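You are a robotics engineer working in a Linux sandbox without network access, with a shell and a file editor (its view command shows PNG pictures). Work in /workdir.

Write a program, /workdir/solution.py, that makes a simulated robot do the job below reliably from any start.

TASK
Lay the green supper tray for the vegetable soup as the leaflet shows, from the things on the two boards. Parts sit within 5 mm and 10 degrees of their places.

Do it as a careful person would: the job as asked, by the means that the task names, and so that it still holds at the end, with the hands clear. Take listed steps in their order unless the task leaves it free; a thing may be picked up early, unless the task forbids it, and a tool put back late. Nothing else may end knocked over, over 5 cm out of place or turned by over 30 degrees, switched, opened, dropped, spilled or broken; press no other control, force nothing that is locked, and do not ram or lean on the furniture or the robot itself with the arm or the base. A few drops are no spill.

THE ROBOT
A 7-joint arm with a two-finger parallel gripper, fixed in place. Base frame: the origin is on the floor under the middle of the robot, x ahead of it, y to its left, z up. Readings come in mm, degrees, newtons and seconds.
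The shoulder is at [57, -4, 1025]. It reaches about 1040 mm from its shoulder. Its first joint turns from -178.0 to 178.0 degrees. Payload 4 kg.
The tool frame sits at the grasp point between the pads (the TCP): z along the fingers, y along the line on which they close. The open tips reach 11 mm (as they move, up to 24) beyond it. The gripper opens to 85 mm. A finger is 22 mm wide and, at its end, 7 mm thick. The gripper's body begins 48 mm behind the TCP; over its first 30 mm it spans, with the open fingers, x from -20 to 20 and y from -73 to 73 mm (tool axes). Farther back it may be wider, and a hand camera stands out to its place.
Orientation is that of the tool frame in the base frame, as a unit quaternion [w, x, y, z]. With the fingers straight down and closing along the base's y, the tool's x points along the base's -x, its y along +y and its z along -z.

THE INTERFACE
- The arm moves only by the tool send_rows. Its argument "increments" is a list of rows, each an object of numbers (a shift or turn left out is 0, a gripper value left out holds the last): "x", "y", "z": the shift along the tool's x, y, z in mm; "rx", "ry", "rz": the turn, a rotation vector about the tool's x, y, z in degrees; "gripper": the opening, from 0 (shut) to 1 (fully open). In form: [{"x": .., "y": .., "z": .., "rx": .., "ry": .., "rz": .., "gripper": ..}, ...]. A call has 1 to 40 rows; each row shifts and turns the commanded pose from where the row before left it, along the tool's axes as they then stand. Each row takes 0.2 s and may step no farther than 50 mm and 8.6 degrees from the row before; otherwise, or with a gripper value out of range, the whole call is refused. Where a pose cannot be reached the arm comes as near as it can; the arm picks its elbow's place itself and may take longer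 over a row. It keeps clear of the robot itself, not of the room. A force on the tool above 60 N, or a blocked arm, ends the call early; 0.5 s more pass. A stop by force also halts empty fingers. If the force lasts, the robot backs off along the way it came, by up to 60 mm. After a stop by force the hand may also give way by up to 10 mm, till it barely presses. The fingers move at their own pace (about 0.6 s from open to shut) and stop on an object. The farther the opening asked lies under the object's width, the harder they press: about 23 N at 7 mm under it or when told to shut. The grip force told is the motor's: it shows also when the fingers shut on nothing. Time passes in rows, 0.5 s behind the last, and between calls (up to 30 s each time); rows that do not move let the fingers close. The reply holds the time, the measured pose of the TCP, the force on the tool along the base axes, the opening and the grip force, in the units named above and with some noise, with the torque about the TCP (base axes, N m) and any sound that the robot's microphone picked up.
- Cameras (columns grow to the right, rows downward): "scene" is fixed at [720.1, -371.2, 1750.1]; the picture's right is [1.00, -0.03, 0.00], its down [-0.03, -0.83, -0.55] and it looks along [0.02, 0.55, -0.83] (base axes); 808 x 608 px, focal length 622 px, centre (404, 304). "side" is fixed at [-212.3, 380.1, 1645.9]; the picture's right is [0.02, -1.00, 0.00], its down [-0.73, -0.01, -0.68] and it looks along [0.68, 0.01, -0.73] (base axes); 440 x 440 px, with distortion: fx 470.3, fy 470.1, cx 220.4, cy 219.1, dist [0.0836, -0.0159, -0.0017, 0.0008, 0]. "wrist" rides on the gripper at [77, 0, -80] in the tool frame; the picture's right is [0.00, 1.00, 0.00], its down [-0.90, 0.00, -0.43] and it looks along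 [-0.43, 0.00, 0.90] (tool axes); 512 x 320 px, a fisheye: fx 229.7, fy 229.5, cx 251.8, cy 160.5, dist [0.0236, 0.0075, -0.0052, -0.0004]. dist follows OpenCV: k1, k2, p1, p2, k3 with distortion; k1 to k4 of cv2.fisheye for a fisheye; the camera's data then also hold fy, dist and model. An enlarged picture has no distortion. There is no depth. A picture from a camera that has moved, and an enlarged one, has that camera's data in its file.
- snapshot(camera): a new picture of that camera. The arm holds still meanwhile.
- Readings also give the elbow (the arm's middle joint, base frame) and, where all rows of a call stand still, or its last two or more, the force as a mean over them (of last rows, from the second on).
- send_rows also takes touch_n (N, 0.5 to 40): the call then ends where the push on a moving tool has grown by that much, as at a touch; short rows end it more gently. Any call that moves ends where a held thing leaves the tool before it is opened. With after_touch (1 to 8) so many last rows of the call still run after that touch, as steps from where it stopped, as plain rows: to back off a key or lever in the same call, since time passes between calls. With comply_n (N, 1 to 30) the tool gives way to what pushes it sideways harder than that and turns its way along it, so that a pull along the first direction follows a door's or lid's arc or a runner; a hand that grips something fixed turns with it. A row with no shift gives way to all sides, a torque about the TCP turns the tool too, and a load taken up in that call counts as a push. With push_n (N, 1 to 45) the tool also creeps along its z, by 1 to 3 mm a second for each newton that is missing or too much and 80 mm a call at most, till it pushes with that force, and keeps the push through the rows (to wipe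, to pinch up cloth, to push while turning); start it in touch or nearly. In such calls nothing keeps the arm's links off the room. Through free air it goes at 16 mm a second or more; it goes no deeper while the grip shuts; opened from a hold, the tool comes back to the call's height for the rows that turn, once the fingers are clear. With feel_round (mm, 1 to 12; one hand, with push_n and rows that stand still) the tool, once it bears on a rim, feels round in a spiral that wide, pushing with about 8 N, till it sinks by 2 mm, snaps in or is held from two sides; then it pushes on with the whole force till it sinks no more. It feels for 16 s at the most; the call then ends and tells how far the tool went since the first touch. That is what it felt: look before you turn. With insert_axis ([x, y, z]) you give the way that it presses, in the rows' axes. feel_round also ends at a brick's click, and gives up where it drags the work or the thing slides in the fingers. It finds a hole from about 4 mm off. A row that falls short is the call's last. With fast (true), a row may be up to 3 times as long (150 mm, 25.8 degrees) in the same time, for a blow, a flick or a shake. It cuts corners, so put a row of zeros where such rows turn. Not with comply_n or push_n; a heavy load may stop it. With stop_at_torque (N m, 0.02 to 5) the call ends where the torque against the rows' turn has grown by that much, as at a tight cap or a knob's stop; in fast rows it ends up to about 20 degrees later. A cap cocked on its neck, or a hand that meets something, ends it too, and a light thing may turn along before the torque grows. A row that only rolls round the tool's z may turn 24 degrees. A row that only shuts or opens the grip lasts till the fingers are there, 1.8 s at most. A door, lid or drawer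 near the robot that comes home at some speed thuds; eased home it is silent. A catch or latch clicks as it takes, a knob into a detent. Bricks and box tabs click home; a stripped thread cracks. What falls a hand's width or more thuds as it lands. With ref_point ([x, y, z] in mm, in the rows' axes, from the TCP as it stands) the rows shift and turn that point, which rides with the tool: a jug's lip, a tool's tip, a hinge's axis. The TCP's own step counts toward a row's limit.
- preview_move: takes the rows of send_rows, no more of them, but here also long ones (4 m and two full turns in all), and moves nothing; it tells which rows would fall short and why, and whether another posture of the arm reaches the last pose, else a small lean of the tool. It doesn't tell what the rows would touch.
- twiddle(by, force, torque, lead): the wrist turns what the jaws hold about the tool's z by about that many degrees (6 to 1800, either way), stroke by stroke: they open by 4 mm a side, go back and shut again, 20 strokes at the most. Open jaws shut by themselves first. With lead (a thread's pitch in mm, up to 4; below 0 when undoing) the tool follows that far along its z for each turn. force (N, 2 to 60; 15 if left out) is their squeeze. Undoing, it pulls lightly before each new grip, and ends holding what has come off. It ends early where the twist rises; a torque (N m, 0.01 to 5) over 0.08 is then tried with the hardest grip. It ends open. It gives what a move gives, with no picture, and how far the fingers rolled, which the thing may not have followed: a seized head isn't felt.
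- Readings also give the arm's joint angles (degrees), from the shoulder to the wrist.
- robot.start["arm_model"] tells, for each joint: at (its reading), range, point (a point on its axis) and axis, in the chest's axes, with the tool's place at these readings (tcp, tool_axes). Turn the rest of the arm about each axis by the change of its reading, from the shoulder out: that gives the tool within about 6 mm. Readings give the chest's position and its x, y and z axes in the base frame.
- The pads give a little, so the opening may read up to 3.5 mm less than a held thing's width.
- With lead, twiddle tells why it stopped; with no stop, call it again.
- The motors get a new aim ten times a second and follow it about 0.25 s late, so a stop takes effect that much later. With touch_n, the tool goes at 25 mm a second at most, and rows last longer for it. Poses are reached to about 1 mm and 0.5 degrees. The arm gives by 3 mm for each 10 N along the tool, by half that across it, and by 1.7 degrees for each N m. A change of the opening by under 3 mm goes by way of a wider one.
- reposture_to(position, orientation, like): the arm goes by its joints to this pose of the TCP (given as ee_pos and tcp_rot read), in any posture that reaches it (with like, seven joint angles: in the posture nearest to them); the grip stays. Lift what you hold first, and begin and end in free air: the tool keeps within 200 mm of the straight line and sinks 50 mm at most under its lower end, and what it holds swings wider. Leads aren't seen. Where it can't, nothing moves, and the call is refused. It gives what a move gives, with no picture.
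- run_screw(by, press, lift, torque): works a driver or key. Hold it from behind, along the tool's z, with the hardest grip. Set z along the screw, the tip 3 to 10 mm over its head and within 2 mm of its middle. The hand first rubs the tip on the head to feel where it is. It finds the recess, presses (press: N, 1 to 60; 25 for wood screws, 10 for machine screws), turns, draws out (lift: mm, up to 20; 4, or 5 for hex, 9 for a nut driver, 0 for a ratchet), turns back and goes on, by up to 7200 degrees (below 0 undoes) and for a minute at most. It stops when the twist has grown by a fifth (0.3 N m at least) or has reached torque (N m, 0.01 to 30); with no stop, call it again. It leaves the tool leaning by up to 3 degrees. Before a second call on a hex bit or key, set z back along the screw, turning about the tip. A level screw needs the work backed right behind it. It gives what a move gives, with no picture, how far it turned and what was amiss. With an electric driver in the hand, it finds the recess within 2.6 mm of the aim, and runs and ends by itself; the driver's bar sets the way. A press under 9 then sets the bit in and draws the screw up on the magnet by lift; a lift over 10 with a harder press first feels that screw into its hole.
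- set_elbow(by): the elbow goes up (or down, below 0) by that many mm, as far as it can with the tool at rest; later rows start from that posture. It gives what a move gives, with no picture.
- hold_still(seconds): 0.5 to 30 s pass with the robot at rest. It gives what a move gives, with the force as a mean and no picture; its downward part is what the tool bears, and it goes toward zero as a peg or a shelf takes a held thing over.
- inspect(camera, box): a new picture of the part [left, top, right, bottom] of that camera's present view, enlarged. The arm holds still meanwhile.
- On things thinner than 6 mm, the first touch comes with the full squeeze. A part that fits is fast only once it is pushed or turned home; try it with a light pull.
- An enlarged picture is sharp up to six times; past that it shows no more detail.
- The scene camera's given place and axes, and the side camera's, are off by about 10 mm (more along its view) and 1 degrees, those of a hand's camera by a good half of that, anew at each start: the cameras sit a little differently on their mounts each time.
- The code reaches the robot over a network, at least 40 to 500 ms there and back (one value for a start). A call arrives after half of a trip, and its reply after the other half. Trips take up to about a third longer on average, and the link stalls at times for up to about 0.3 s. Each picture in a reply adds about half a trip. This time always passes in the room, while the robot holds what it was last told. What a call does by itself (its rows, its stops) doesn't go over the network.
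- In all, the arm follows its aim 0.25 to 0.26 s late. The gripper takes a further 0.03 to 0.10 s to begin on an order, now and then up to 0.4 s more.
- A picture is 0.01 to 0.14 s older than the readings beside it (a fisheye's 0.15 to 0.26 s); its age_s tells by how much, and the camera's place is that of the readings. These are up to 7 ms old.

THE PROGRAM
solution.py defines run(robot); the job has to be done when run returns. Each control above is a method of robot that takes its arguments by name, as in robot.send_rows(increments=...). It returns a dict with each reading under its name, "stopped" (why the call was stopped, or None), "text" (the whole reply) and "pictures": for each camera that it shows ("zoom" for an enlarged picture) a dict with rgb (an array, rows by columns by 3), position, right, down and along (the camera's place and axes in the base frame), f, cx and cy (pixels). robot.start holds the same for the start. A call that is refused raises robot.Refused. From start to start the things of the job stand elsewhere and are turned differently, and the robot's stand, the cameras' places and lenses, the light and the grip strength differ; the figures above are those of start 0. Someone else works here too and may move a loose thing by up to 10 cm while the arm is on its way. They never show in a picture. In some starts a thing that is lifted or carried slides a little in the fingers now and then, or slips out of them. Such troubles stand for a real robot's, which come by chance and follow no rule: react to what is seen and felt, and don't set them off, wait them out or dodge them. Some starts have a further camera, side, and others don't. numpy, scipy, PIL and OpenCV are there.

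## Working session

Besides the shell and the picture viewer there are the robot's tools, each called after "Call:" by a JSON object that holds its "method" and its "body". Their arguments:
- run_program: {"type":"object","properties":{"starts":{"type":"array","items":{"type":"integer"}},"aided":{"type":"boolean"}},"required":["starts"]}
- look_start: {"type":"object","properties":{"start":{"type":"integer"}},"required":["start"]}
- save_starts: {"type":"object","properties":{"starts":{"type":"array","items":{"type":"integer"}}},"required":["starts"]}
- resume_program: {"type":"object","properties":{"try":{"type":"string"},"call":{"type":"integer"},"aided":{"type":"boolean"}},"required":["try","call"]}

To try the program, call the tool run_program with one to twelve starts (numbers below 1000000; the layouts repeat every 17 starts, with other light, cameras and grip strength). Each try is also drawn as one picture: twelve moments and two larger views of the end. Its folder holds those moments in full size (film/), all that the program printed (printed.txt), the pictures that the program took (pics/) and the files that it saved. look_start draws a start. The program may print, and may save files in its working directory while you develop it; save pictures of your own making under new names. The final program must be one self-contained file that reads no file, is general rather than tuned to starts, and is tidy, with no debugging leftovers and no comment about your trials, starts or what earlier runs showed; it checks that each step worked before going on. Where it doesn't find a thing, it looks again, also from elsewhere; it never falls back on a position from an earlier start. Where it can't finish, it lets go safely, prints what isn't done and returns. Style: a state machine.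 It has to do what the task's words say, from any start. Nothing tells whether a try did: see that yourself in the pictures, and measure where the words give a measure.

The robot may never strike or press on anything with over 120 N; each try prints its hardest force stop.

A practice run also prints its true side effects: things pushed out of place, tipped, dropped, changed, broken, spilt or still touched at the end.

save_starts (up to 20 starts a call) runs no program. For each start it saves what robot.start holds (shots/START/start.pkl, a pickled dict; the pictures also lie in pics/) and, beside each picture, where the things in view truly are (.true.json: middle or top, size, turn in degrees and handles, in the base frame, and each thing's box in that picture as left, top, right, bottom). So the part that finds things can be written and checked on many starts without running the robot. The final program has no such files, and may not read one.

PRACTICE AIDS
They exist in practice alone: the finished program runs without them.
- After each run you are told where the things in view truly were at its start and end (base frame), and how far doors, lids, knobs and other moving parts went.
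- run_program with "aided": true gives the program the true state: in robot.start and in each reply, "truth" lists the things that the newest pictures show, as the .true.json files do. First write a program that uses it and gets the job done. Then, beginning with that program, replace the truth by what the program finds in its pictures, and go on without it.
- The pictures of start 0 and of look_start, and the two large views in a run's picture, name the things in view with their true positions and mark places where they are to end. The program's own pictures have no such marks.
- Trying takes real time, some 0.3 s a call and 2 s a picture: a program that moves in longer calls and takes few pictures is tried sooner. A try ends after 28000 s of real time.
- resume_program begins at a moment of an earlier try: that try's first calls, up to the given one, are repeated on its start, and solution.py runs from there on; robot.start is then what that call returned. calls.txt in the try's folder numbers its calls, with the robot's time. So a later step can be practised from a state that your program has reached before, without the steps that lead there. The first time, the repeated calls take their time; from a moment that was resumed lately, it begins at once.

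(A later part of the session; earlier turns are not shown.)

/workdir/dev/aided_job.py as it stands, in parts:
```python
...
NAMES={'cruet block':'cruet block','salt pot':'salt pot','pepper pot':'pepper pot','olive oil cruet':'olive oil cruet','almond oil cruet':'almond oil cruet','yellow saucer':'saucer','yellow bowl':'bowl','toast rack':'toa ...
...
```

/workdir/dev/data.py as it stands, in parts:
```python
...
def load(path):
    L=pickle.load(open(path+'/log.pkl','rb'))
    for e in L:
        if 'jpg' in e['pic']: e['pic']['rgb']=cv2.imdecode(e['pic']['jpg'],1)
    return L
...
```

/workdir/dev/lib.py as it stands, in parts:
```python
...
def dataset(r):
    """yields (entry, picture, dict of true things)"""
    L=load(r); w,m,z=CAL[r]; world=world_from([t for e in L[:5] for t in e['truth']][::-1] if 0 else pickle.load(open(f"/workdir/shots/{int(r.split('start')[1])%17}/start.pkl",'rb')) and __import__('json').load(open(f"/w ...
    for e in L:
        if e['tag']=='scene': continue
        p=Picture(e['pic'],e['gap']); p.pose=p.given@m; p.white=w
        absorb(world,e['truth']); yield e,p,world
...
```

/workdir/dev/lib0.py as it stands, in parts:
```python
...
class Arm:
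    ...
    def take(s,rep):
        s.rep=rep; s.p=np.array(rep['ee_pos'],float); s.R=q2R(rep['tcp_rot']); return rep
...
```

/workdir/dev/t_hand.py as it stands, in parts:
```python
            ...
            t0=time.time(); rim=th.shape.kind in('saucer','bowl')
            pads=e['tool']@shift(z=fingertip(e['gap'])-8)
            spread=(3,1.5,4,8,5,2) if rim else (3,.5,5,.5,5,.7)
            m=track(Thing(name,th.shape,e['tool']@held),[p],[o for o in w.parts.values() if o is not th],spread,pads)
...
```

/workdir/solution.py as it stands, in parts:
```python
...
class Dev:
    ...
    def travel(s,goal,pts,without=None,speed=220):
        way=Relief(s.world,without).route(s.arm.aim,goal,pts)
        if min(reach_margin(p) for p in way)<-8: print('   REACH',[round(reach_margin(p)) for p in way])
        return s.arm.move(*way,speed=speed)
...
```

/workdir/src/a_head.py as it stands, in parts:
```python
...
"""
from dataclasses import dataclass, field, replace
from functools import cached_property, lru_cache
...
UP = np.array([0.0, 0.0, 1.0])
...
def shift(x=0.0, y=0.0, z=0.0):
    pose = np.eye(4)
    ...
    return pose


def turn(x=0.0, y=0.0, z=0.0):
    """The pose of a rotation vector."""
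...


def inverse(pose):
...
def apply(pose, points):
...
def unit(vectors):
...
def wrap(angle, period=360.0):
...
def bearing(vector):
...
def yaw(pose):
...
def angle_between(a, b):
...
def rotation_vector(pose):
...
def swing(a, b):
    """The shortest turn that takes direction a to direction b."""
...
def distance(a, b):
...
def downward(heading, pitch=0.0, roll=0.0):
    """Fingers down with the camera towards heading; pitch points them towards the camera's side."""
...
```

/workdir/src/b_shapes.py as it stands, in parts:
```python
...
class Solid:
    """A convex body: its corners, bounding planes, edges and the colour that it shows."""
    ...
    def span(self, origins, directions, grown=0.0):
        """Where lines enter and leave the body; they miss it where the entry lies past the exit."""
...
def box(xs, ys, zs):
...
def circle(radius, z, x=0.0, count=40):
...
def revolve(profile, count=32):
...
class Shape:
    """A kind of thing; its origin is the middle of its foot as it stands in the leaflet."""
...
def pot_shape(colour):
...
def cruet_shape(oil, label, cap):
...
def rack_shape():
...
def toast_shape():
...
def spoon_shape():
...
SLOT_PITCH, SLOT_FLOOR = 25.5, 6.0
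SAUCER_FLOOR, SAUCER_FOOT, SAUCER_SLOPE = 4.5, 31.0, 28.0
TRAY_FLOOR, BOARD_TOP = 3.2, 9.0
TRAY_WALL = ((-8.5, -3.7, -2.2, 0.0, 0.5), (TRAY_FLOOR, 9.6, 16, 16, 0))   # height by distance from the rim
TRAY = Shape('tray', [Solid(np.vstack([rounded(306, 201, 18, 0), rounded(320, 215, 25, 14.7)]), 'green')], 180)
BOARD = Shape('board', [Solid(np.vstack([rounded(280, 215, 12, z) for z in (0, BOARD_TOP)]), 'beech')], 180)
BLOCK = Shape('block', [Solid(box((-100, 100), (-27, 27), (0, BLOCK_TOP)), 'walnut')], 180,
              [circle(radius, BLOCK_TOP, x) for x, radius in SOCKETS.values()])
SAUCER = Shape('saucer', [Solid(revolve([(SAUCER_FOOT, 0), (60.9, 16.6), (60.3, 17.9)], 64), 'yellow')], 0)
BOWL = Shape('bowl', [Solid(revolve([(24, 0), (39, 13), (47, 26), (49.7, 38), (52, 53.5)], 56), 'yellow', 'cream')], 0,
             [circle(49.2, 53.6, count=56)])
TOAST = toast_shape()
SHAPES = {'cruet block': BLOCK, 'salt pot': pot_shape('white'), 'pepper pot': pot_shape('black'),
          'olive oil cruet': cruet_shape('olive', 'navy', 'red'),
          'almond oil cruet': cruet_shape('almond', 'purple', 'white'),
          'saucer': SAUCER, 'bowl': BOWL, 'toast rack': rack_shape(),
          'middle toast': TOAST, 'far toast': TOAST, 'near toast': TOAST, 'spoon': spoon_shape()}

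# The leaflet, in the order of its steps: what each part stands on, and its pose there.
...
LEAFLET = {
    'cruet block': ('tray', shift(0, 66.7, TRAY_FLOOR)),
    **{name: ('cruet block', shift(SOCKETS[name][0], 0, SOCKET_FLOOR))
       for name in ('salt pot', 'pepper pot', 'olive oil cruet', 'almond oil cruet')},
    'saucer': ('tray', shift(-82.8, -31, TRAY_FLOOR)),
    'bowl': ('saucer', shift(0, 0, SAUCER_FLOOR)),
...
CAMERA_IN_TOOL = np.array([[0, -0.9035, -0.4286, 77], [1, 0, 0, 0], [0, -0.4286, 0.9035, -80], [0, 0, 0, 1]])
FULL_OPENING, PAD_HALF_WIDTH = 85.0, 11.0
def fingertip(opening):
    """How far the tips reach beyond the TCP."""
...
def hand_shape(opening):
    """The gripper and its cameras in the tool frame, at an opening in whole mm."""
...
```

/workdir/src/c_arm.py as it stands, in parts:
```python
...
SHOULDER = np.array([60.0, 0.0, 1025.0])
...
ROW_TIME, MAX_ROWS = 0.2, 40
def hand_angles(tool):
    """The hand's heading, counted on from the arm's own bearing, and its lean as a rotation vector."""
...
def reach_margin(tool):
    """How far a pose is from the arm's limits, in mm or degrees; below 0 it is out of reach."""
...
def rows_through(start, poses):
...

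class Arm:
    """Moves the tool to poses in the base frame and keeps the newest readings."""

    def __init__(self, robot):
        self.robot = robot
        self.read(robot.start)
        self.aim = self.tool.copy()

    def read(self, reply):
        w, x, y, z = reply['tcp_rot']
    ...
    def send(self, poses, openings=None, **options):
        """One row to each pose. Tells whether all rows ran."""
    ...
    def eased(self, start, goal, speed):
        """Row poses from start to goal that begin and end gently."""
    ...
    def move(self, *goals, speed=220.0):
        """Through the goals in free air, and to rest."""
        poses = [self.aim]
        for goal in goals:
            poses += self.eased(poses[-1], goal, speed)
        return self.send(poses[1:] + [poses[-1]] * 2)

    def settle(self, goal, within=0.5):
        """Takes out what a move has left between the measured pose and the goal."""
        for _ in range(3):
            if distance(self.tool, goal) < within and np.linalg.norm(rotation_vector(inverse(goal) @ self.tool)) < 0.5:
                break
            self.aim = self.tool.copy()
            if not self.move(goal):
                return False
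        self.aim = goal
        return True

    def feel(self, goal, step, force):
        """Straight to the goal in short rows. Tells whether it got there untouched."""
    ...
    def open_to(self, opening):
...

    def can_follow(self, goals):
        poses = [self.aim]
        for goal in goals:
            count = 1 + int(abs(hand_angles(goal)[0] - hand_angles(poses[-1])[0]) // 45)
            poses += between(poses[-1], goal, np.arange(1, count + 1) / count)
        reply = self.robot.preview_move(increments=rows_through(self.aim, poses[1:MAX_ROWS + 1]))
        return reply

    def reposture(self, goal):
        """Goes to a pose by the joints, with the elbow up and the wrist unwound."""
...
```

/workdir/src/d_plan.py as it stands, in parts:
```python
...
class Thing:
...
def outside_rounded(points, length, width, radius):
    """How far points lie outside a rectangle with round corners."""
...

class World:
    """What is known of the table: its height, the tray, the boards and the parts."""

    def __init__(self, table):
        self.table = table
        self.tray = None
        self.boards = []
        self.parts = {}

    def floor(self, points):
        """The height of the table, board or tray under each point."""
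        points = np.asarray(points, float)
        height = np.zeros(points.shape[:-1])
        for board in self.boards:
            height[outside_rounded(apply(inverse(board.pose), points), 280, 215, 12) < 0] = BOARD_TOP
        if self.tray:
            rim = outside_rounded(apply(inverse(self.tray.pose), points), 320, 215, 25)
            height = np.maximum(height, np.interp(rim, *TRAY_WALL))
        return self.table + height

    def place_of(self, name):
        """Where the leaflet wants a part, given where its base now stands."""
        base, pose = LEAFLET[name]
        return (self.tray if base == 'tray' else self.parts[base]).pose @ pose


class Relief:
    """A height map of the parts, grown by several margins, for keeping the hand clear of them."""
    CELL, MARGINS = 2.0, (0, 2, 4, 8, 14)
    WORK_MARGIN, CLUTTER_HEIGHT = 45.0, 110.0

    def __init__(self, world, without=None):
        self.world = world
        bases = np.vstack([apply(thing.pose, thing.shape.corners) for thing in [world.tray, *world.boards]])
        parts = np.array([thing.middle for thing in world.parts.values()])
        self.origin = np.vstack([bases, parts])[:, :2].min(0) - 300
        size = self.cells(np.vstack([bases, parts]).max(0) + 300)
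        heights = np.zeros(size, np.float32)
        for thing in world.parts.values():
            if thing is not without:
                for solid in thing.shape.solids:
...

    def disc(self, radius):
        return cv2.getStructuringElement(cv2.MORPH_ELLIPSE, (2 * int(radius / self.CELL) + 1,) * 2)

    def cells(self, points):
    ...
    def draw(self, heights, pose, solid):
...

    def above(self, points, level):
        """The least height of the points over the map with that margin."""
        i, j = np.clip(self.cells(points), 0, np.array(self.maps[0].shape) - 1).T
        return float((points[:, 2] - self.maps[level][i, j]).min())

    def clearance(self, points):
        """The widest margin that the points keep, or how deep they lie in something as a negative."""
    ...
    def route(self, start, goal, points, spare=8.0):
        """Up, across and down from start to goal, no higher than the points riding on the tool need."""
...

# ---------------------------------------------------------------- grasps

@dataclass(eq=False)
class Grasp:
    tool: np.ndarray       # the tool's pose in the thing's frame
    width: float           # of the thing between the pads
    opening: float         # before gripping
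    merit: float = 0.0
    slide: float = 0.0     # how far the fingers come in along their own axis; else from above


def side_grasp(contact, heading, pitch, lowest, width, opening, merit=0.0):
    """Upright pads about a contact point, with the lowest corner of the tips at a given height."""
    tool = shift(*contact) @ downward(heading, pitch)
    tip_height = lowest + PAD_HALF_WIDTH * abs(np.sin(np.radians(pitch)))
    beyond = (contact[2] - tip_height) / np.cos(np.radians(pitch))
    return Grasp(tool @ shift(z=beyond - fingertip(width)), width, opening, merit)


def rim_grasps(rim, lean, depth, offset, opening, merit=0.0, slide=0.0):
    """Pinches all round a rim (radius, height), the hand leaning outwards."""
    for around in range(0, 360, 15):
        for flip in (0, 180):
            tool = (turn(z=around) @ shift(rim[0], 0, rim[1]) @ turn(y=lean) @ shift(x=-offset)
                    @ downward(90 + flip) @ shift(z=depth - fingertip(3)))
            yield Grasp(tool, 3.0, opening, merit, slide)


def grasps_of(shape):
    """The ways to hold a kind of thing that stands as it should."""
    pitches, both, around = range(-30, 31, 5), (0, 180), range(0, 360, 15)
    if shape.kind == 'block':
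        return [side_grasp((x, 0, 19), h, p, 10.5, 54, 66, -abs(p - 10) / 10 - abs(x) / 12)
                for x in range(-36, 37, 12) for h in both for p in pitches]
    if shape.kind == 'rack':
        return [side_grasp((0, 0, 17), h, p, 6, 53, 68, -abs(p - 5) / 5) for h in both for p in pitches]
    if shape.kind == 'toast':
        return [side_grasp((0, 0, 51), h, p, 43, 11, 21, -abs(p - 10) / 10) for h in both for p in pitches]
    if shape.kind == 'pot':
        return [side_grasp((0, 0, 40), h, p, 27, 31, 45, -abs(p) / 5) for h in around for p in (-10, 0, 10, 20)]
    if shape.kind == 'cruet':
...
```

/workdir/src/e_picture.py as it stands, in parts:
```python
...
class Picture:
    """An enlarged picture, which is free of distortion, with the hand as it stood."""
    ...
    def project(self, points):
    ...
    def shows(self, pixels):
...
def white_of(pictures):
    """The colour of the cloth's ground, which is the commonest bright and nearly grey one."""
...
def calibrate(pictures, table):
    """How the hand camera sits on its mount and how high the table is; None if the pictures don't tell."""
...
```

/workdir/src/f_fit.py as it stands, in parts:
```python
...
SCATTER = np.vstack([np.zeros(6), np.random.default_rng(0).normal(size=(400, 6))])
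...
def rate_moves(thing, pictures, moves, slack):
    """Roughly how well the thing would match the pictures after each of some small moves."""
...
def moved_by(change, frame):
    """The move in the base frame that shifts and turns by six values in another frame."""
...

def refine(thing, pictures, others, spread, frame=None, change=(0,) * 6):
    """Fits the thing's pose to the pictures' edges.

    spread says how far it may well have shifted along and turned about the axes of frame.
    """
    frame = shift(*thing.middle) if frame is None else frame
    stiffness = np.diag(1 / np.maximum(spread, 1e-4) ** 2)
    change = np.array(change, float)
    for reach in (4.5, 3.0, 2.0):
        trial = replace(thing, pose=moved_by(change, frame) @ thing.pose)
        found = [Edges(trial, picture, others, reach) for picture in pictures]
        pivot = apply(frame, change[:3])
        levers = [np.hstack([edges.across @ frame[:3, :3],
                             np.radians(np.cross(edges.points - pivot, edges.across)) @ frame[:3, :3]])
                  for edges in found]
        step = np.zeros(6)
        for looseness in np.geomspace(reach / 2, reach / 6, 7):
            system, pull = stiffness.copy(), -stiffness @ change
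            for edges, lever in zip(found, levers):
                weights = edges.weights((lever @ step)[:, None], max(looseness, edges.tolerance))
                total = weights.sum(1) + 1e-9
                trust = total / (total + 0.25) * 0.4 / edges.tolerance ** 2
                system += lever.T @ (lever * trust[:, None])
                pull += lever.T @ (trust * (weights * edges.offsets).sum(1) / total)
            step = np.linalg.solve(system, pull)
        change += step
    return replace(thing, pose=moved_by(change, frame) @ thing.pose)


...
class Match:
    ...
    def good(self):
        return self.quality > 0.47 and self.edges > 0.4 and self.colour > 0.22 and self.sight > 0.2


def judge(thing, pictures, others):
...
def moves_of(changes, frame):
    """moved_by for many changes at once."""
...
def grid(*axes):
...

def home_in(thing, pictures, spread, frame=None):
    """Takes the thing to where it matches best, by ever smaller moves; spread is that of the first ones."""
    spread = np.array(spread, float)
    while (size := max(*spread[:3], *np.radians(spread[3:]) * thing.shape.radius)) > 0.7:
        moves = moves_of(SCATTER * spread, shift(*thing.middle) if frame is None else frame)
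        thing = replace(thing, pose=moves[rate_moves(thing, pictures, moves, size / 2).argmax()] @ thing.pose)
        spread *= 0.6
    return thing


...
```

```bash
cd /workdir; python - <<'EOF'
s=open('src/b_shapes.py').read()
s=s.replace("revolve([(SAUCER_FOOT, 0), (60.9, 16.6), (60.3, 17.9)], 64)","revolve([(SAUCER_FOOT, 0), (46.7, 8), (60.9, 17.6)], 64)")
s=s.replace("revolve([(24, 0), (39, 13), (47, 26), (49.7, 38), (52, 53.5)], 56)","revolve([(24, 0), (38, 13), (45.5, 26), (50.2, 38), (52, 54)], 56)").replace("circle(49.2, 53.6, count=56)","circle(49.4, 53.8, count=56)")
open('src/b_shapes.py','w').write(s)
EOF
cat > dev/tmp.py <<'EOF'
from dev.lib import *
for r in FULL:
    try: T=pickle.load(open(r+'/trace.pkl','rb'))
    except Exception as e: print(r,'no trace'); continue
    last=None
    for t,cur,tool,gap,truth in T:
        if cur is None: continue
        c=[q for q in truth if NAMES.get(q['name'])==cur or (q['name']=='toast half' and 'toast' in cur and 'rack' not in cur)]
        if not c: last=None; continue
        q=min(c,key=lambda q:np.linalg.norm(tool[:3,3]-q['centre'])); h=apply(inverse(tool),q['centre'])
        W={'block':54,'pot':31,'cruet':36,'rack':53,'toast':10,'spoon':15}.get(SHAPES[cur].kind,4.3)
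        if abs(gap-W)>2.6: last=None; continue
        if last is not None and last[0]==cur and np.linalg.norm(h-last[1])>2.4:
            d=h-last[1]; print(r[-6:],t,cur,'tool',d.round(1),'world',(tool[:3,:3]@d).round(1),'down in tool',(-tool[2,:3]).round(2),'tilt',last[2],q['tilt'],'z',round(tool[2,3]))
        last=(cur,h,q['tilt'])
EOF
python -m dev.tmp
```

```text
/workdir/runs/009_start0 no trace
/workdir/runs/009_start6 no trace
start1 290.9 saucer tool [ 0.4 -9.1  6.4] world [ -1.4  -1.4 -11. ] down in tool [ 0.01 -0.7   0.71] tilt 2 14 z 800
start2 305.4 saucer tool [-0.7 -5.1  3.5] world [ 0.2 -0.9 -6.2] down in tool [-0.01 -0.76  0.65] tilt 2 9 z 802
start2 404.5 toast rack tool [-2.1 -0.3 16.9] world [  0.8  -0.4 -17. ] down in tool [-0.17 -0.    0.99] tilt 0 0 z 797
start2 481.5 far toast tool [-2.6  0.2 10.7] world [ -0.7   0.5 -10.9] down in tool [-0.31  0.05  0.95] tilt 1 4 z 874
start3 362.4 saucer tool [ 0.7 -7.4  4.6] world [-2.  -0.9 -8.4] down in tool [ 0.   -0.7   0.71] tilt 3 14 z 799
start3 637.3 near toast tool [-1.1 -0.5  3.5] world [ 0.2  0.9 -3.6] down in tool [-0.18  0.08  0.98] tilt 1 4 z 850
start4 344.9 saucer tool [-0.2 -8.5  5.2] world [-1.1 -2.1 -9.7] down in tool [ 0.   -0.71  0.71] tilt 2 13 z 799
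start4 557.7 far toast tool [-0.9  0.6  7.1] world [-0.8  1.6 -6.9] down in tool [-0.36  0.07  0.93] tilt 0 4 z 893
```

```bash
cd /workdir; python - <<'EOF'
s=open('src/f_fit.py').read()
s=s.replace('''def refine(thing, pictures, others, spread, frame=None, change=(0,) * 6):
    """Fits the thing's pose to the pictures' edges.

    spread says how far it may well have shifted along and turned about the axes of frame.
    """
    frame = shift(*thing.middle) if frame is None else frame
    stiffness = np.diag(1 / np.maximum(spread, 1e-4) ** 2)
    change = np.array(change, float)
''','''def refine(thing, pictures, others, spread, frame=None, start=None):
    """Fits the thing's pose to the pictures' edges, from where it is or from another start.

    spread says how far it may well have shifted along and turned about the axes of frame.
    """
    frame = shift(*thing.middle) if frame is None else frame
    stiffness = np.diag(1 / np.maximum(spread, 1e-4) ** 2)
    begun = inverse(frame) @ (start or thing).pose @ inverse(thing.pose) @ frame
    change = np.append(begun[:3, 3], rotation_vector(begun))
''').replace("* 0.4 / edges.tolerance","* 0.1 / edges.tolerance")
a=s.index('def home_in(')
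s=s[:a]+'''def home_in(thing, pictures, spread, frame):
    """Takes the thing to where it matches best, by ever smaller moves; spread is that of the first ones."""
    spread, change = np.array(spread, float), np.zeros(6)
    size = max(*spread[:3], *np.radians(spread[3:]) * thing.shape.radius)
    for share in 0.6 ** np.arange(np.log(0.7 / size) / np.log(0.6)):
        changes = change + SCATTER * spread * share
        here = moved_by(change, frame)
        moves = moves_of(changes, frame) @ inverse(here)
        scores = rate_moves(replace(thing, pose=here @ thing.pose), pictures, moves, size * share / 2)
        change = changes[(scores - 0.004 * ((changes / np.maximum(spread, 1e-4)) ** 2).sum(1)).argmax()]
    return replace(thing, pose=moved_by(change, frame) @ thing.pose)


def track(thing, pictures, others, spread, frame=None):
    """The best match of a thing close to its expected pose."""
    frame = shift(*thing.middle) if frame is None else frame
    near, far = (judge(refine(thing, pictures, others, spread, frame, start), pictures, others)
                 for start in (thing, home_in(thing, pictures, spread, frame)))
    return far if far.quality > near.quality + 0.02 else near


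def best_of(matches):
    return max(matches, key=lambda match: (match.good, match.evidence))


def vacant(spots, things, room):
    """Which spots have that much room beside the things."""
    free = np.ones(len(spots), bool)
    for thing in things:
        entry, leaving = thing.shape.hull.span(apply(inverse(thing.pose), spots), thing.pose[2, :3], room)
        free &= entry > leaving
    return free


def search(thing, pictures, others, floor, centre, radius, keep=4, loose=False):
    """The best match of a thing that rests, turned anyhow, within a radius of the centre.

    floor gives the height that it would rest on at each spot, or NaN where it cannot be.
    A loose thing may also lean on something.
    """
    step = max(5.0, thing.shape.radius / 8)
    spin_step = np.degrees(step / thing.shape.radius)
    tiles = int(np.ceil(radius / max(90, thing.shape.radius)))
    half = radius / tiles
    inner = grid(*[np.arange(step / 2 - half, half, step)] * 2, [0])
    middle = thing.middle
    rise = middle[2] - apply(thing.pose, thing.shape.corners)[:, 2].min()
    seeds = []
    for tile in grid(*[np.arange(half - radius, radius, 2 * half)] * 2, [0]) + centre:
        spots = tile + inner
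        spots[:, 2] = floor(spots) + rise
        spots = spots[np.isfinite(spots[:, 2])]
        if not len(spots):
            continue
        tile = np.median(spots, axis=0)
        showing = [picture for picture in pictures if picture.shows(picture.project(spots)).mean() > 0.1]
        moves = moves_of(np.pad(spots - tile, ((0, 0), (0, 3))), np.eye(4))
        for spin in np.arange(0, thing.period, spin_step) if thing.turns else [0]:
            trial = replace(thing, pose=shift(*tile) @ turn(z=spin) @ shift(*-middle) @ thing.pose)
            scores = rate_moves(trial, showing, moves, step / 2)
            seeds += [(scores[k], spots[k], moves[k] @ trial.pose) for k in np.argsort(-scores)[:40]]
    spread = np.array([step, step, 6 * loose, 7 * loose, 7 * loose, spin_step * thing.turns])
    chosen, matches = [], [Match(thing, 0.0, 0.0, 0.0)]
    for score, spot, pose in sorted(seeds, key=lambda seed: -seed[0]):
        if score > 0 and len(chosen) < keep and all(np.linalg.norm(spot - other) > 2 * step for other in chosen):
            chosen.append(spot)
            matches.append(track(replace(thing, pose=pose), pictures, others, spread))
    return best_of(matches)
'''
s=s.replace("self.quality > 0.47","self.quality > 0.45")
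open('src/f_fit.py','w').write(s)
s=open('dev/t_hand.py').read()
s=s.replace("pads=e['tool']@shift(z=fingertip(e['gap'])-8)","pads=e['tool']@shift(z=fingertip(e['gap'])-8); dn=-pads[2,:3]; pads=pads@turn(y=np.degrees(np.arctan2(dn[0],dn[2])))")
s=s.replace("spread=(3,1.5,4,8,5,2) if rim else (3,.5,5,.5,5,.7)","spread=(1,.6,6,8,4,2) if rim else (1,.4,7,.5,1.5 if th.shape.kind=='toast' else 4,.7)")
open('dev/t_hand.py','w').write(s)
EOF
export OMP_NUM_THREADS=1; (python -m dev.t_hand 0 2 saucer,bowl,toast,pot,spoon > /tmp/a.txt &  python -m dev.t_hand 1 2 saucer,bowl,toast,pot,spoon,block,cruet > /tmp/b.txt; wait); cat /tmp/a.txt /tmp/b.txt | grep -v salt | cut -c1-150
```

```text
009_start0
pepper p | l sl 1.2 0.79/0.31/0.7 d-0.3,-0.4, 0.4 t 1/ 0 | o sl 0.8 0.85/0.54/0.8 d-0.7, 0.1, 0.6 t 1/ 0 | d sl 1.7 0.78/0.49/0.4 d-0.6, 0.1, 1.7 t 0/
saucer   | l sl 9.5 0.79/0.94/0.8 d 0.2, 3.1,-7.0 t13/14 | o sl 7.6 0.81/0.92/0.8 d 0.5, 2.4,-5.1 t14/14 | d sl 6.1 0.87/0.91/0.8 d 0.2, 2.3,-3.8 t13/
bowl     | l sl 3.5 0.76/0.75/0.7 d-1.6, 1.6, 4.1 t 1/ 3 | o sl 8.7 0.79/0.77/0.7 d-1.2, 1.1, 2.9 t 5/ 6 | d sl 4.7 0.87/0.75/0.7 d-1.2, 0.1, 0.6 t 4/
010_start1
pepper p | l sl 0.6 0.85/0.30/0.7 d-1.0,-0.4, 1.5 t 1/ 0 | o sl 2.0 0.86/0.59/0.7 d-0.8, 0.2, 1.5 t 1/ 0 | d sl 2.5 0.84/0.53/0.4 d-1.2, 0.0, 2.2 t 0/
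saucer   | l sl 9.9 0.77/0.94/0.8 d 0.5,-3.7,-8.0 t13/14 | o sl 7.7 0.85/0.88/0.8 d-0.0,-2.8,-5.0 t14/14 | d sl 6.1 0.87/0.85/0.8 d 0.6,-2.1,-3.5 t13/
bowl     | l sl 3.1 0.85/0.80/0.7 d-0.6,-1.2, 2.2 t 3/ 3 | o sl 1.7 0.90/0.82/0.7 d-0.5,-0.6, 1.5 t 2/ 3 | d sl 2.9 0.91/0.79/0.7 d-0.5,-0.7, 1.8 t 1/
far toas | l sl 1.4 0.79/0.78/0.5 d 1.2,-0.9, 0.4 t 0/ 0 | o sl 1.6 0.88/0.68/0.5 d-0.5,-0.5, 2.3 t 1/ 0 | d sl 2.5 0.91/0.72/0.5 d-0.5,-0.4, 2.3 t 1/
middle t | l sl 0.7 0.81/0.80/0.6 d-0.9, 0.0, 2.6 t 1/ 1 | o sl 2.9 0.92/0.79/0.6 d-0.8, 0.1, 1.9 t 4/ 4 | d sl 2.0 0.92/0.81/0.5 d-1.4,-0.4, 1.2 t 4/
near toa | l sl47.0 0.38/0.45/0.6 d 4.0,-35.9,-21.5 t 0/ 0 | o sl42.4 0.52/0.44/0.6 d 6.6,-35.9,-22.5 t 4/ 3 | d sl26.6 0.45/0.70/0.6 d 4.8,-7.8,-16.1
spoon    | l sl 4.2 0.82/0.69/0.9 d-0.5, 0.4,-1.6 t 0/23 | o sl 4.2 0.84/0.65/0.8 d-0.6,-0.6,-1.7 t 0/23 | d sl 4.2 0.90/0.65/0.8 d-0.7,-0.2,-1.4 t 1/
010_start3
pepper p | l sl 0.7 0.82/0.30/0.7 d-0.9,-0.8, 0.5 t 1/ 0 | o sl 1.6 0.83/0.56/0.7 d-1.2,-0.8, 1.4 t 0/ 0 | d sl 1.5 0.78/0.57/0.4 d-1.3,-0.4, 0.7 t 0/
saucer   | l sl 9.6 0.84/0.95/0.8 d 0.4,-3.0,-4.6 t13/14 | o sl 5.7 0.87/0.93/0.8 d 0.7,-2.4,-3.3 t14/14 | d sl 4.4 0.91/0.92/0.8 d 0.7,-1.3,-2.4 t14/
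bowl     | l sl 4.8 0.79/0.82/0.7 d-1.4,-2.5, 2.9 t 2/ 3 | o sl 4.0 0.84/0.80/0.7 d-1.3,-1.8, 1.3 t 2/ 2 | d sl 2.6 0.91/0.80/0.7 d-0.7,-0.7, 0.5 t 2/
far toas | l sl 1.7 0.84/0.77/0.6 d-0.9,-0.9, 1.2 t 0/ 1 | o sl 2.6 0.89/0.70/0.5 d-1.1,-0.9, 1.8 t 1/ 1 | d sl 1.5 0.85/0.69/0.5 d 0.0,-0.2,-1.1 t 1/
middle t | l sl 0.5 0.84/0.79/0.6 d-1.4,-0.0, 1.4 t 0/ 0 | o sl 2.2 0.86/0.77/0.6 d-0.1,-0.4,-1.1 t 4/ 4 | d sl 1.8 0.93/0.79/0.6 d-0.9,-0.6, 1.0 t 4/
near toa | l sl45.9 0.38/0.50/0.6 d 4.4,-35.7,-23.8 t 0/ 1 | o sl45.2 0.56/0.39/0.6 d 5.0,-34.8,-26.8 t 3/ 4 | d sl30.3 0.66/0.79/0.6 d 4.8,-6.9,-17.2
spoon    | l sl 3.1 0.77/0.65/0.9 d 0.4,-0.1,-1.6 t 1/23 | o sl 5.4 0.82/0.62/0.8 d 0.3,-0.6,-2.9 t 1/23 | d sl 4.6 0.89/0.61/0.8 d-0.3, 0.0,-2.3 t 1/
009_start6
cruet bl | l sl 0.6 0.89/0.53/0.8 d-0.0, 0.5, 0.6 t 0/ 0 | o sl 1.0 0.94/0.54/0.8 d-0.5, 0.2, 0.4 t 0/ 0 | d sl 1.0 0.93/0.54/0.8 d-1.0, 0.1, 0.2 t 0/
pepper p | l sl 0.4 0.78/0.42/0.8 d-0.9, 0.0, 0.8 t 1/ 0 | o sl 0.8 0.83/0.55/0.8 d-0.6,-0.1, 1.1 t 1/ 0 | d sl 1.7 0.83/0.58/0.4 d-0.4, 0.1, 1.4 t 0/
olive oi | l sl 1.0 0.73/0.74/0.8 d-0.6,-0.5,-0.6 t 0/ 0 | o sl 0.8 0.73/0.73/0.8 d-0.6,-0.4, 0.0 t 1/ 0 | d sl 1.1 0.72/0.73/0.7 d-1.4,-0.3, 0.6 t 1/
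almond o | l sl 0.9 0.72/0.76/0.8 d-0.5,-0.0,-0.1 t 1/ 1 | o sl 0.7 0.79/0.76/0.8 d-0.6, 0.0, 0.5 t 1/ 1 | d sl 1.3 0.76/0.77/0.7 d-1.4, 0.3, 0.3 t 1/
010_start2
cruet bl | l sl 0.6 0.92/0.61/0.8 d 0.5, 0.1, 0.2 t 0/ 0 | o sl 0.3 0.90/0.61/0.8 d 0.0,-0.1,-0.3 t 1/ 0 | d sl 0.6 0.93/0.63/0.8 d 0.1, 0.2,-0.4 t 0/
pepper p | l sl 1.8 0.77/0.32/0.8 d-0.1,-0.4, 0.5 t 0/ 0 | o sl 0.6 0.84/0.58/0.8 d-0.7,-0.1, 0.1 t 0/ 0 | d sl 0.9 0.78/0.62/0.5 d 0.0,-0.2, 1.3 t 0/
olive oi | l sl 0.7 0.76/0.74/0.8 d-0.3, 0.3,-0.5 t 0/ 0 | o sl 0.9 0.75/0.72/0.8 d 0.0, 0.6,-0.2 t 0/ 0 | d sl 0.7 0.74/0.75/0.7 d 0.1,-0.4,-0.5 t 0/
almond o | l sl 1.8 0.64/0.77/0.8 d-0.7,-0.3, 0.9 t 0/ 0 | o sl 0.8 0.80/0.76/0.8 d 0.2,-0.5,-0.4 t 0/ 1 | d sl 0.7 0.80/0.78/0.7 d-0.2,-0.4,-0.2 t 0/
saucer   | l sl 4.8 0.73/0.92/0.7 d-0.5,-3.3,-7.9 t 8/ 9 | o sl 8.4 0.80/0.73/0.8 d-0.2,-1.8,-6.8 t 9/ 9 | d sl 7.3 0.85/0.78/0.8 d-0.5,-1.9,-3.6 t 9/
bowl     | l sl 3.9 0.79/0.78/0.7 d-1.1,-1.8, 3.3 t 2/ 3 | o sl 4.0 0.86/0.79/0.7 d-0.6,-1.8, 2.0 t 2/ 2 | d sl 2.6 0.87/0.79/0.7 d-0.9,-0.6, 1.0 t 1/
far toas | l sl 0.6 0.71/0.81/0.5 d 0.2, 0.4, 0.3 t 1/ 1 | o sl10.5 0.91/0.77/0.5 d 0.0, 0.2,-0.7 t 1/ 1 | d sl 1.4 0.82/0.75/0.5 d-0.8, 0.7,-0.1 t 1/
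middle t | l sl 1.1 0.87/0.79/0.5 d 0.5,-0.2, 1.0 t 0/ 0 | o sl 1.0 0.89/0.78/0.5 d 0.8,-0.1, 0.1 t 4/ 4 | d sl 0.8 0.90/0.78/0.4 d 0.6,-0.7,-0.0 t 4/
near toa | l sl47.5 0.44/0.47/0.4 d 4.2,-36.7,-28.9 t 0/ 1 | o sl46.6 0.43/0.41/0.6 d 2.9,-36.4,-21.7 t 4/ 5 | d sl25.4 0.61/0.74/0.6 d 2.3,-8.1,-11.2
spoon    | l sl 3.4 0.83/0.68/0.8 d-0.4, 0.1,-2.5 t 2/23 | o sl 4.9 0.84/0.64/0.7 d-0.0, 0.5,-2.6 t 1/23 | d sl 5.7 0.89/0.64/0.7 d 0.1, 0.6,-3.3 t 1/
010_start4
cruet bl | l sl 1.6 0.87/0.51/0.8 d-1.0, 0.2,-0.5 t 0/ 0 | o sl 1.2 0.91/0.55/0.8 d-0.6, 0.6, 0.0 t 0/ 0 | d sl 0.9 0.90/0.56/0.8 d-1.0, 0.3,-0.2 t 0/
pepper p | l sl 0.6 0.81/0.33/0.7 d-0.5, 0.1, 0.5 t 1/ 0 | o sl 1.1 0.81/0.60/0.7 d-0.8,-0.1, 1.2 t 0/ 0 | d sl 2.1 0.76/0.57/0.4 d-1.2, 0.1, 1.6 t 0/
olive oi | l sl 1.5 0.67/0.75/0.8 d-0.6,-0.2,-1.2 t 1/ 0 | o sl 0.7 0.69/0.73/0.8 d-0.1, 0.0,-0.4 t 0/ 0 | d sl 0.9 0.71/0.74/0.7 d-0.3, 0.1, 0.2 t 0/
almond o | l sl 1.0 0.77/0.79/0.8 d-0.4, 0.5,-0.2 t 0/ 0 | o sl 1.3 0.75/0.79/0.8 d-0.9, 0.6, 0.1 t 1/ 1 | d sl 0.5 0.78/0.81/0.7 d-0.6,-0.3,-0.5 t 1/
saucer   | l sl 9.9 0.85/0.92/0.7 d 0.1,-2.8,-5.3 t13/13 | o sl 6.8 0.86/0.94/0.7 d 0.6,-2.0,-4.9 t14/14 | d sl 5.6 0.87/0.90/0.7 d 1.1,-2.8,-5.0 t14/
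bowl     | l sl 4.5 0.81/0.79/0.7 d-0.5,-1.9, 1.4 t 2/ 3 | o sl 2.4 0.82/0.83/0.7 d-0.0,-0.9, 0.9 t 2/ 2 | d sl 1.8 0.89/0.81/0.7 d 0.1, 0.2,-0.2 t 2/
far toas | l sl 0.8 0.80/0.79/0.6 d 0.6,-0.0,-0.4 t 0/ 0 | o sl 5.4 0.91/0.74/0.4 d 0.3,-0.5,-0.7 t 1/ 2 | d sl 1.5 0.92/0.76/0.4 d-0.3,-0.4,-0.7 t 0/
middle t | l sl45.9 0.34/0.44/0.6 d16.1,-34.7,-44.5 t 1/ 1 | o sl58.5 0.33/0.06/0.6 d12.4,-35.1,-38.1 t 4/ 3 | d sl42.6 0.48/0.00/0.4 d 8.4,-7.0,-20.6
near toa | l sl48.8 0.39/0.53/0.6 d 5.8,-37.5,-25.5 t 1/ 0 | o sl45.8 0.60/0.35/0.7 d 5.2,-37.5,-17.5 t 4/ 3 | d sl22.5 0.54/0.37/0.7 d 5.0,-8.6,-13.7
spoon    | l sl 3.4 0.82/0.69/0.8 d-0.4, 0.1,-2.0 t 1/23 | o sl 6.7 0.83/0.63/0.8 d-1.7,-0.4,-2.4 t 2/20 | d sl 5.1 0.89/0.62/0.8 d-1.3,-0.2,-3.0 t 3/
```

```bash
cd /workdir; cat > dev/tmp.py <<'EOF'
from dev.lib import *
for name in ('saucer','bowl'):
  for r in FULL:
    for e,p,w in dataset(r):
        n,_,tag=e['tag'].rpartition(' ')
        if n!=name: continue
        th=w.parts[name]; O=[o for o in w.parts.values() if o is not th]; R=(60.9,17.6) if name=='saucer' else (50.7,54)
        def desc(P):
            t=inverse(P)@e['tool']; out=unit(apply(t,(0,0,20))*[1,1,0]); rim=apply(inverse(t),out*R[0]+[0,0,R[1]]); s=np.sign(out@t[:3,1])
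            return f"rim out {rim[1]*s:5.1f} depth {fingertip(3)-rim[2]:5.1f} lean {np.degrees(np.arctan2(-t[:3,2]@out,-t[2,2])):5.1f}"
        if tag=='around': held=inverse(e['tool'])@th.pose; a=desc(th.pose)
        elif tag=='lifted' and e['gap']>1.5:
            m=track(Thing(name,th.shape,e['tool']@held),[p],O,(3,3,4,8,5,2),e['tool']@shift(z=16)); c=np.array(th.t['centre']); H=th.t['size'][2]/2
            P=shift(*(c-apply(m.thing.pose,(0,0,H))))@m.thing.pose
            f=refine(Thing(name,th.shape,P),[p],O,(.1,.1,.1,4,4,0),shift(*c)); g=refine(f,[p],O,(3,3,3,4,4,0))
            print(name,r[-6:],a,'->',desc(f.pose),round(judge(f,[p],O).edges,2),'| free',desc(g.pose),round(judge(g,[p],O).edges,2),e['gap'])
EOF
python -m dev.tmp
```

```text
saucer start0 rim out   6.0 depth  10.8 lean  45.2 -> rim out   2.1 depth  11.0 lean  58.1 0.94 | free rim out   2.0 depth  11.1 lean  58.2 0.95 4.2
saucer start6 rim out   5.9 depth  11.8 lean  45.1 -> rim out   2.3 depth  11.6 lean  58.0 0.95 | free rim out   2.4 depth  11.4 lean  57.9 0.95 3.7
saucer start1 rim out   6.3 depth  11.4 lean  44.7 -> rim out   1.7 depth  10.5 lean  57.9 0.89 | free rim out   0.4 depth  10.0 lean  58.5 0.88 3.7
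saucer start2 rim out   6.1 depth  10.0 lean  49.9 -> rim out   2.1 depth   9.7 lean  58.1 0.93 | free rim out   2.0 depth   9.3 lean  58.1 0.93 3.2
saucer start3 rim out   5.3 depth  12.1 lean  44.8 -> rim out   1.4 depth  12.5 lean  58.2 0.75 | free rim out   2.1 depth  12.9 lean  57.9 0.92 4.0
saucer start4 rim out   5.8 depth  13.0 lean  45.1 -> rim out   2.2 depth  12.6 lean  57.9 0.9 | free rim out   2.4 depth  13.1 lean  57.9 0.9 3.6
bowl start0 rim out  -0.5 depth  18.3 lean   6.2 -> rim out   1.8 depth  17.0 lean   7.2 0.64 | free rim out   1.7 depth  17.3 lean   8.6 0.87 4.3
bowl start1 rim out   0.3 depth  18.7 lean   6.0 -> rim out   0.7 depth  19.7 lean   9.7 0.79 | free rim out   0.5 depth  17.9 lean   9.1 0.86 4.7
bowl start2 rim out  -0.5 depth  18.2 lean   6.0 -> rim out   0.8 depth  18.8 lean   9.0 0.68 | free rim out   1.2 depth  17.6 lean   8.5 0.88 5.1
bowl start3 rim out  -1.3 depth  17.8 lean   5.9 -> rim out   1.2 depth  17.8 lean   8.7 0.8 | free rim out   0.6 depth  16.8 lean   8.4 0.87 4.6
bowl start4 rim out  -0.1 depth  18.8 lean   5.9 -> rim out   1.3 depth  18.1 lean   8.9 0.69 | free rim out   0.9 depth  18.5 lean   8.7 0.84 4.5
```

```bash
cd /workdir; python - <<'EOF'
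s=open('src/d_plan.py').read()
a=s.index('class World:'); b=s.index('    def disc(self')
s=s[:a]+'''class World:
    """What is known of the table: its height, the tray, the boards and the parts."""

    def __init__(self, table):
        self.table = table
        self.tray = None
        self.boards = []
        self.ribs = []
        self.parts = {}

    @property
    def supports(self):
        return self.boards + [self.tray] * bool(self.tray)

    def others(self, thing):
        return [part for part in self.parts.values() if part is not thing]

    def floor(self, points):
        """The height of the table, board or tray under each point."""
        points = np.asarray(points, float)
        height = np.zeros(points.shape[:-1])
        for board in self.boards:
            height[outside_rounded(apply(inverse(board.pose), points), 280, 215, 12) < 0] = BOARD_TOP
        if self.tray:
            rim = outside_rounded(apply(inverse(self.tray.pose), points), 320, 215, 25)
            height = np.maximum(height, np.interp(rim, *TRAY_WALL))
        return self.table + height

    def base_of(self, part):
        base = LEAFLET[part.name][0]
        return self.tray if base == 'tray' else self.parts[base]

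    def place_of(self, part):
        """Where the leaflet wants a part, given where its base now stands."""
        return self.base_of(part).pose @ LEAFLET[part.name][1]

    def load_of(self, thing):
        """The parts that stand in or near their places on a thing."""
        return [part for part in self.parts.values()
                if self.base_of(part) is thing and distance(part.pose, self.place_of(part)) < 12]

    def put(self, thing, pose):
        """Takes a new pose for a thing; if it has really moved, its load has gone with it."""
        if distance(pose, thing.pose) > 4:
            for part in self.load_of(thing):
                self.put(part, pose @ inverse(thing.pose) @ part.pose)
        thing.pose = pose

    def misplacement(self, part):
        """How far a part, or any place on it, is from where it should be, and by what angle."""
        error = inverse(self.place_of(part)) @ part.pose
        if part.turns:
            error = error @ turn(z=wrap(yaw(error), part.period) - yaw(error))
        spots = np.array([part.shape.middle] + [pose[:3, 3] for base, pose in LEAFLET.values() if base == part.name])
        if not part.shape.symmetry:
            spots = spots * UP
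        angle = np.linalg.norm(rotation_vector(error)) if part.shape.symmetry else angle_between(error[:3, 2], UP)
        return float(np.linalg.norm(apply(error, spots) - spots, axis=1).max()), float(angle)


class Relief:
    """A height map of the parts, grown by several margins, for keeping the hand clear of them."""
    CELL, MARGINS = 2.0, (0, 2, 4, 8, 14)
    WORK_MARGIN, CLUTTER_HEIGHT = 45.0, 110.0

    def __init__(self, world, without=None):
        self.world = world
        work = np.vstack([SHOULDER + circle(300, 0), *(part.middle + circle(60, 0) for part in world.parts.values()),
                          *(apply(thing.pose, thing.shape.corners) for thing in world.supports)])
        self.origin = work[:, :2].min(0) - 100
        heights = np.zeros(self.cells(work.max(0) + 100), np.float32)
        for thing in world.others(without) + world.ribs:
            for solid in thing.shape.solids:
                self.draw(heights, thing.pose, solid)
        # Other tableware may stand anywhere but between the robot and the tray, the boards and the parts.
        free = np.zeros(heights.shape, np.uint8)
        cv2.fillConvexPoly(free, cv2.convexHull(self.cells(work)[:, ::-1].astype(np.int32)), 1)
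        heights[cv2.dilate(free, self.disc(self.WORK_MARGIN)) == 0] = world.table + self.CLUTTER_HEIGHT
        self.maps = [cv2.dilate(heights, self.disc(margin)) + margin for margin in self.MARGINS]

'''+s[b:]
s=s.replace('''    def above(self, points, level):
        """The least height of the points over the map with that margin."""
        i, j = np.clip(self.cells(points), 0, np.array(self.maps[0].shape) - 1).T
        return float((points[:, 2] - self.maps[level][i, j]).min())
''','''    def top(self, points, level=0):
        i, j = np.clip(self.cells(points), 0, np.array(self.maps[0].shape) - 1).T
        return self.maps[level][i, j]

    def above(self, points, level):
        """The least height of the points over the map with that margin."""
        return float((points[:, 2] - self.top(points, level)).min())
''')
a=s.index('# ---------------------------------------------------------------- grasps')
s=s[:a]+'''# ---------------------------------------------------------------- grasps

@dataclass(eq=False)
class Grasp:
    tool: np.ndarray       # the tool's pose in the thing's frame
    width: float           # of the thing between the pads
    opening: float         # before gripping
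    merit: float = 0.0
    tilt: np.ndarray = field(default_factory=shift)    # how the closing pads move the thing, in its own frame


def side_grasp(contact, heading, pitch, lowest, width, opening, merit):
    """Upright pads about a contact point, with the lowest corner of the tips at a given height."""
    tool = shift(*contact) @ downward(heading, pitch)
    tip_height = lowest + PAD_HALF_WIDTH * abs(np.sin(np.radians(pitch)))
    beyond = (contact[2] - tip_height) / np.cos(np.radians(pitch))
    return Grasp(tool @ shift(z=beyond - fingertip(width)), width, opening, merit)


def rim_grasps(rim, depth, wall, hand, opening):
    """Pinches all round a rim (radius, height).

    wall and hand each give a lean outwards and how far inside the rim the pads' middle passes:
    wall for pads that lie flat on the wall, hand for the open fingers as they come.
    """
    def pinch(around, flip, lean, inside):
        return (turn(z=around) @ shift(rim[0], 0, rim[1]) @ turn(y=lean) @ shift(x=-inside)
                @ downward(90 + flip) @ shift(z=depth - fingertip(4)))

    return [Grasp(pinch(*way, *hand), 4, opening, (hand[0] - wall[0]) / 2,
                  pinch(*way, *hand) @ inverse(pinch(*way, *wall))) for way in product(range(0, 360, 15), (0, 180))]


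@lru_cache(maxsize=None)
def grasps_of(shape):
    """The ways to hold a kind of thing; steep ones also raise a pot or cruet that lies."""
    pitches, both, around, steep = range(-30, 31, 5), (0, 180), range(0, 360, 15), (-45, -10, 0, 10, 20, 45)
    if shape.kind == 'block':
        return [side_grasp((x, 0, 19), h, p, 10.5, 54, 66, -abs(p - 10) / 10 - abs(x) / 12)
                for x in range(-36, 37, 12) for h in both for p in pitches]
    if shape.kind == 'rack':
        return [side_grasp((0, 0, 17), h, p, 6, 53, 68, -abs(p - 5) / 5) for h in both for p in pitches]
    if shape.kind == 'toast':
        return [side_grasp((0, 0, 51), h, p, 43, 11, 21, -abs(p - 10) / 10) for h in both for p in pitches]
    if shape.kind == 'pot':
        return [side_grasp((0, 0, 40), h, p, 27, 31, 45, -abs(p) / 5) for h in around for p in steep]
    if shape.kind == 'cruet':
        return [side_grasp((0, 0, 60), h, p, 48, 36, 50, -abs(p) / 5) for h in around for p in steep]
    if shape.kind == 'spoon':
        return [side_grasp((x, 0, 4), h, p, 0.8, width, width + 11, -abs(p) / 15 - x / 10)
                for x, width in ((2, 17), (10, 14.5), (18, 13.5), (26, 13)) for h in both for p in range(-40, 41, 10)]
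    if shape.kind == 'bowl':
        return rim_grasps((50.7, 54), 18, (8.7, 1), (8.7, 1), 18)
    return [grasp for lean in (50, 45, 40, 35) for grasp in rim_grasps((60.9, 17.6), 12, (58, 2.1), (lean, 5.5), 17)]


def backed_off(tool):
    """The pose from which the open pads slide down, in their own plane, to a grasp."""
    return shift(*22 * unit(UP - tool[:3, 1] * tool[2, 1])) @ tool


def release_opening(grasp):
    return grasp.opening if grasp.width < 5 else grasp.width + (4 if grasp.width < 12 else 7)


@dataclass(eq=False)
class Plan:
    grasp: Grasp
    twist: np.ndarray      # how the thing is set down, in the frame of its place
    score: float


def rate_pose(relief, tool, grasp, opening):
    """How good a tool pose is to come to and leave; None if it is out of reach."""
    backed = backed_off(tool)
    margin = min(reach_margin(tool), reach_margin(shift(z=70) @ backed))
    if margin < 0:
        return None
    points = np.vstack([hand_shape(round(size)).points for size in (opening, grasp.width)])
    clear = min(relief.clearance(apply(pose, points)) for pose in (tool, backed))
    heading, _, arm = hand_angles(tool)
    return (4 * np.sqrt(clear) if clear >= 0 else 4 * clear - 4) + min(margin, 30) / 10 - abs(heading - arm) / 60


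def plans_for(world, part):
    """Ways to take a part to its place, the best first."""
    relief, goal = Relief(world, without=part), world.place_of(part)
    tilts = (0, -4, 4) if part.shape.kind == 'toast' else (0,)
    picks = [(rate_pose(relief, part.pose @ g.tool, g, g.opening), g) for g in grasps_of(part.shape)]
    picks = sorted((pair for pair in picks if pair[0] is not None), key=lambda pair: -pair[0] - pair[1].merit)
    plans = []
    for rating, grasp in picks[:60 if part.shape.symmetry else 16]:
        for spin, tilt in product(np.arange(0, 360, part.shape.symmetry or 15), tilts):
            twist = turn(z=spin) @ shift(z=0.1 * abs(tilt)) @ turn(x=tilt)
            there = rate_pose(relief, goal @ twist @ grasp.tool, grasp, release_opening(grasp))
            if there is not None:
                score = rating + there + grasp.merit - abs(wrap(spin)) / 90 - abs(tilt) / 5
                plans.append(Plan(grasp, twist, score))
    return sorted(plans, key=lambda plan: -plan.score)
'''
open('src/d_plan.py','w').write(s)

s=open('src/b_shapes.py').read()
s=s.replace("TOAST = toast_shape()\n","TOAST = toast_shape()\nRIBS = Shape('ribs', [Solid(box((-31, 31), (-14.5, 14.5), (0, 14)))], 180)    # that hold a toast up on the board\n")
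s=s.replace("SAUCER_FLOOR, SAUCER_FOOT, SAUCER_SLOPE = 4.5, 31.0, 28.0","SAUCER_FLOOR = 4.5").replace("(SAUCER_FOOT, 0)","(31, 0)")
s=s.replace("""SHAPES = {'cruet block': BLOCK, 'salt pot': pot_shape('white'), 'pepper pot': pot_shape('black'),
          'olive oil cruet': cruet_shape('olive', 'navy', 'red'),
          'almond oil cruet': cruet_shape('almond', 'purple', 'white'),
          'saucer': SAUCER, 'bowl': BOWL, 'toast rack': rack_shape(),
          'middle toast': TOAST, 'far toast': TOAST, 'near toast': TOAST, 'spoon': spoon_shape()}
""","""
# The parts, the plainest to see first.
SHAPES = {'cruet block': BLOCK, 'bowl': BOWL, 'saucer': SAUCER, 'toast rack': rack_shape(),
          'olive oil cruet': cruet_shape('olive', 'navy', 'red'),
          'almond oil cruet': cruet_shape('almond', 'purple', 'white'),
          'far toast': TOAST, 'middle toast': TOAST, 'near toast': TOAST,
          'pepper pot': pot_shape('black'), 'salt pot': pot_shape('white'), 'spoon': spoon_shape()}
""")
open('src/b_shapes.py','w').write(s)

s=open('src/c_arm.py').read()
s=s.replace('''        reply = self.robot.preview_move(increments=rows_through(self.aim, poses[1:MAX_ROWS + 1]))
        return reply
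''','''        return 'would fall short' not in self.robot.preview_move(increments=rows_through(self.aim, poses[1:]))['text']
''')
open('src/c_arm.py','w').write(s)
EOF
cat > src/g_watch.py <<'EOF'


# ---------------------------------------------------------------- looking

TABLE_HEIGHT = 730.0                   # until the survey has measured it
SIGHT = CAMERA_IN_TOOL @ turn(x=14)    # looks into the middle of what the fingers leave free
SIGHT_PITCH = angle_between(SIGHT[:3, 2], UP)
SURE = 0.72                            # a share of edges that a displaced shape does not reach
LOOSE = 5, 5, 5, 6, 6, 5               # the spread of a fit in which a thing may lean


def lying_poses(shape):
    """The ways in which a thing may rest, standing first."""
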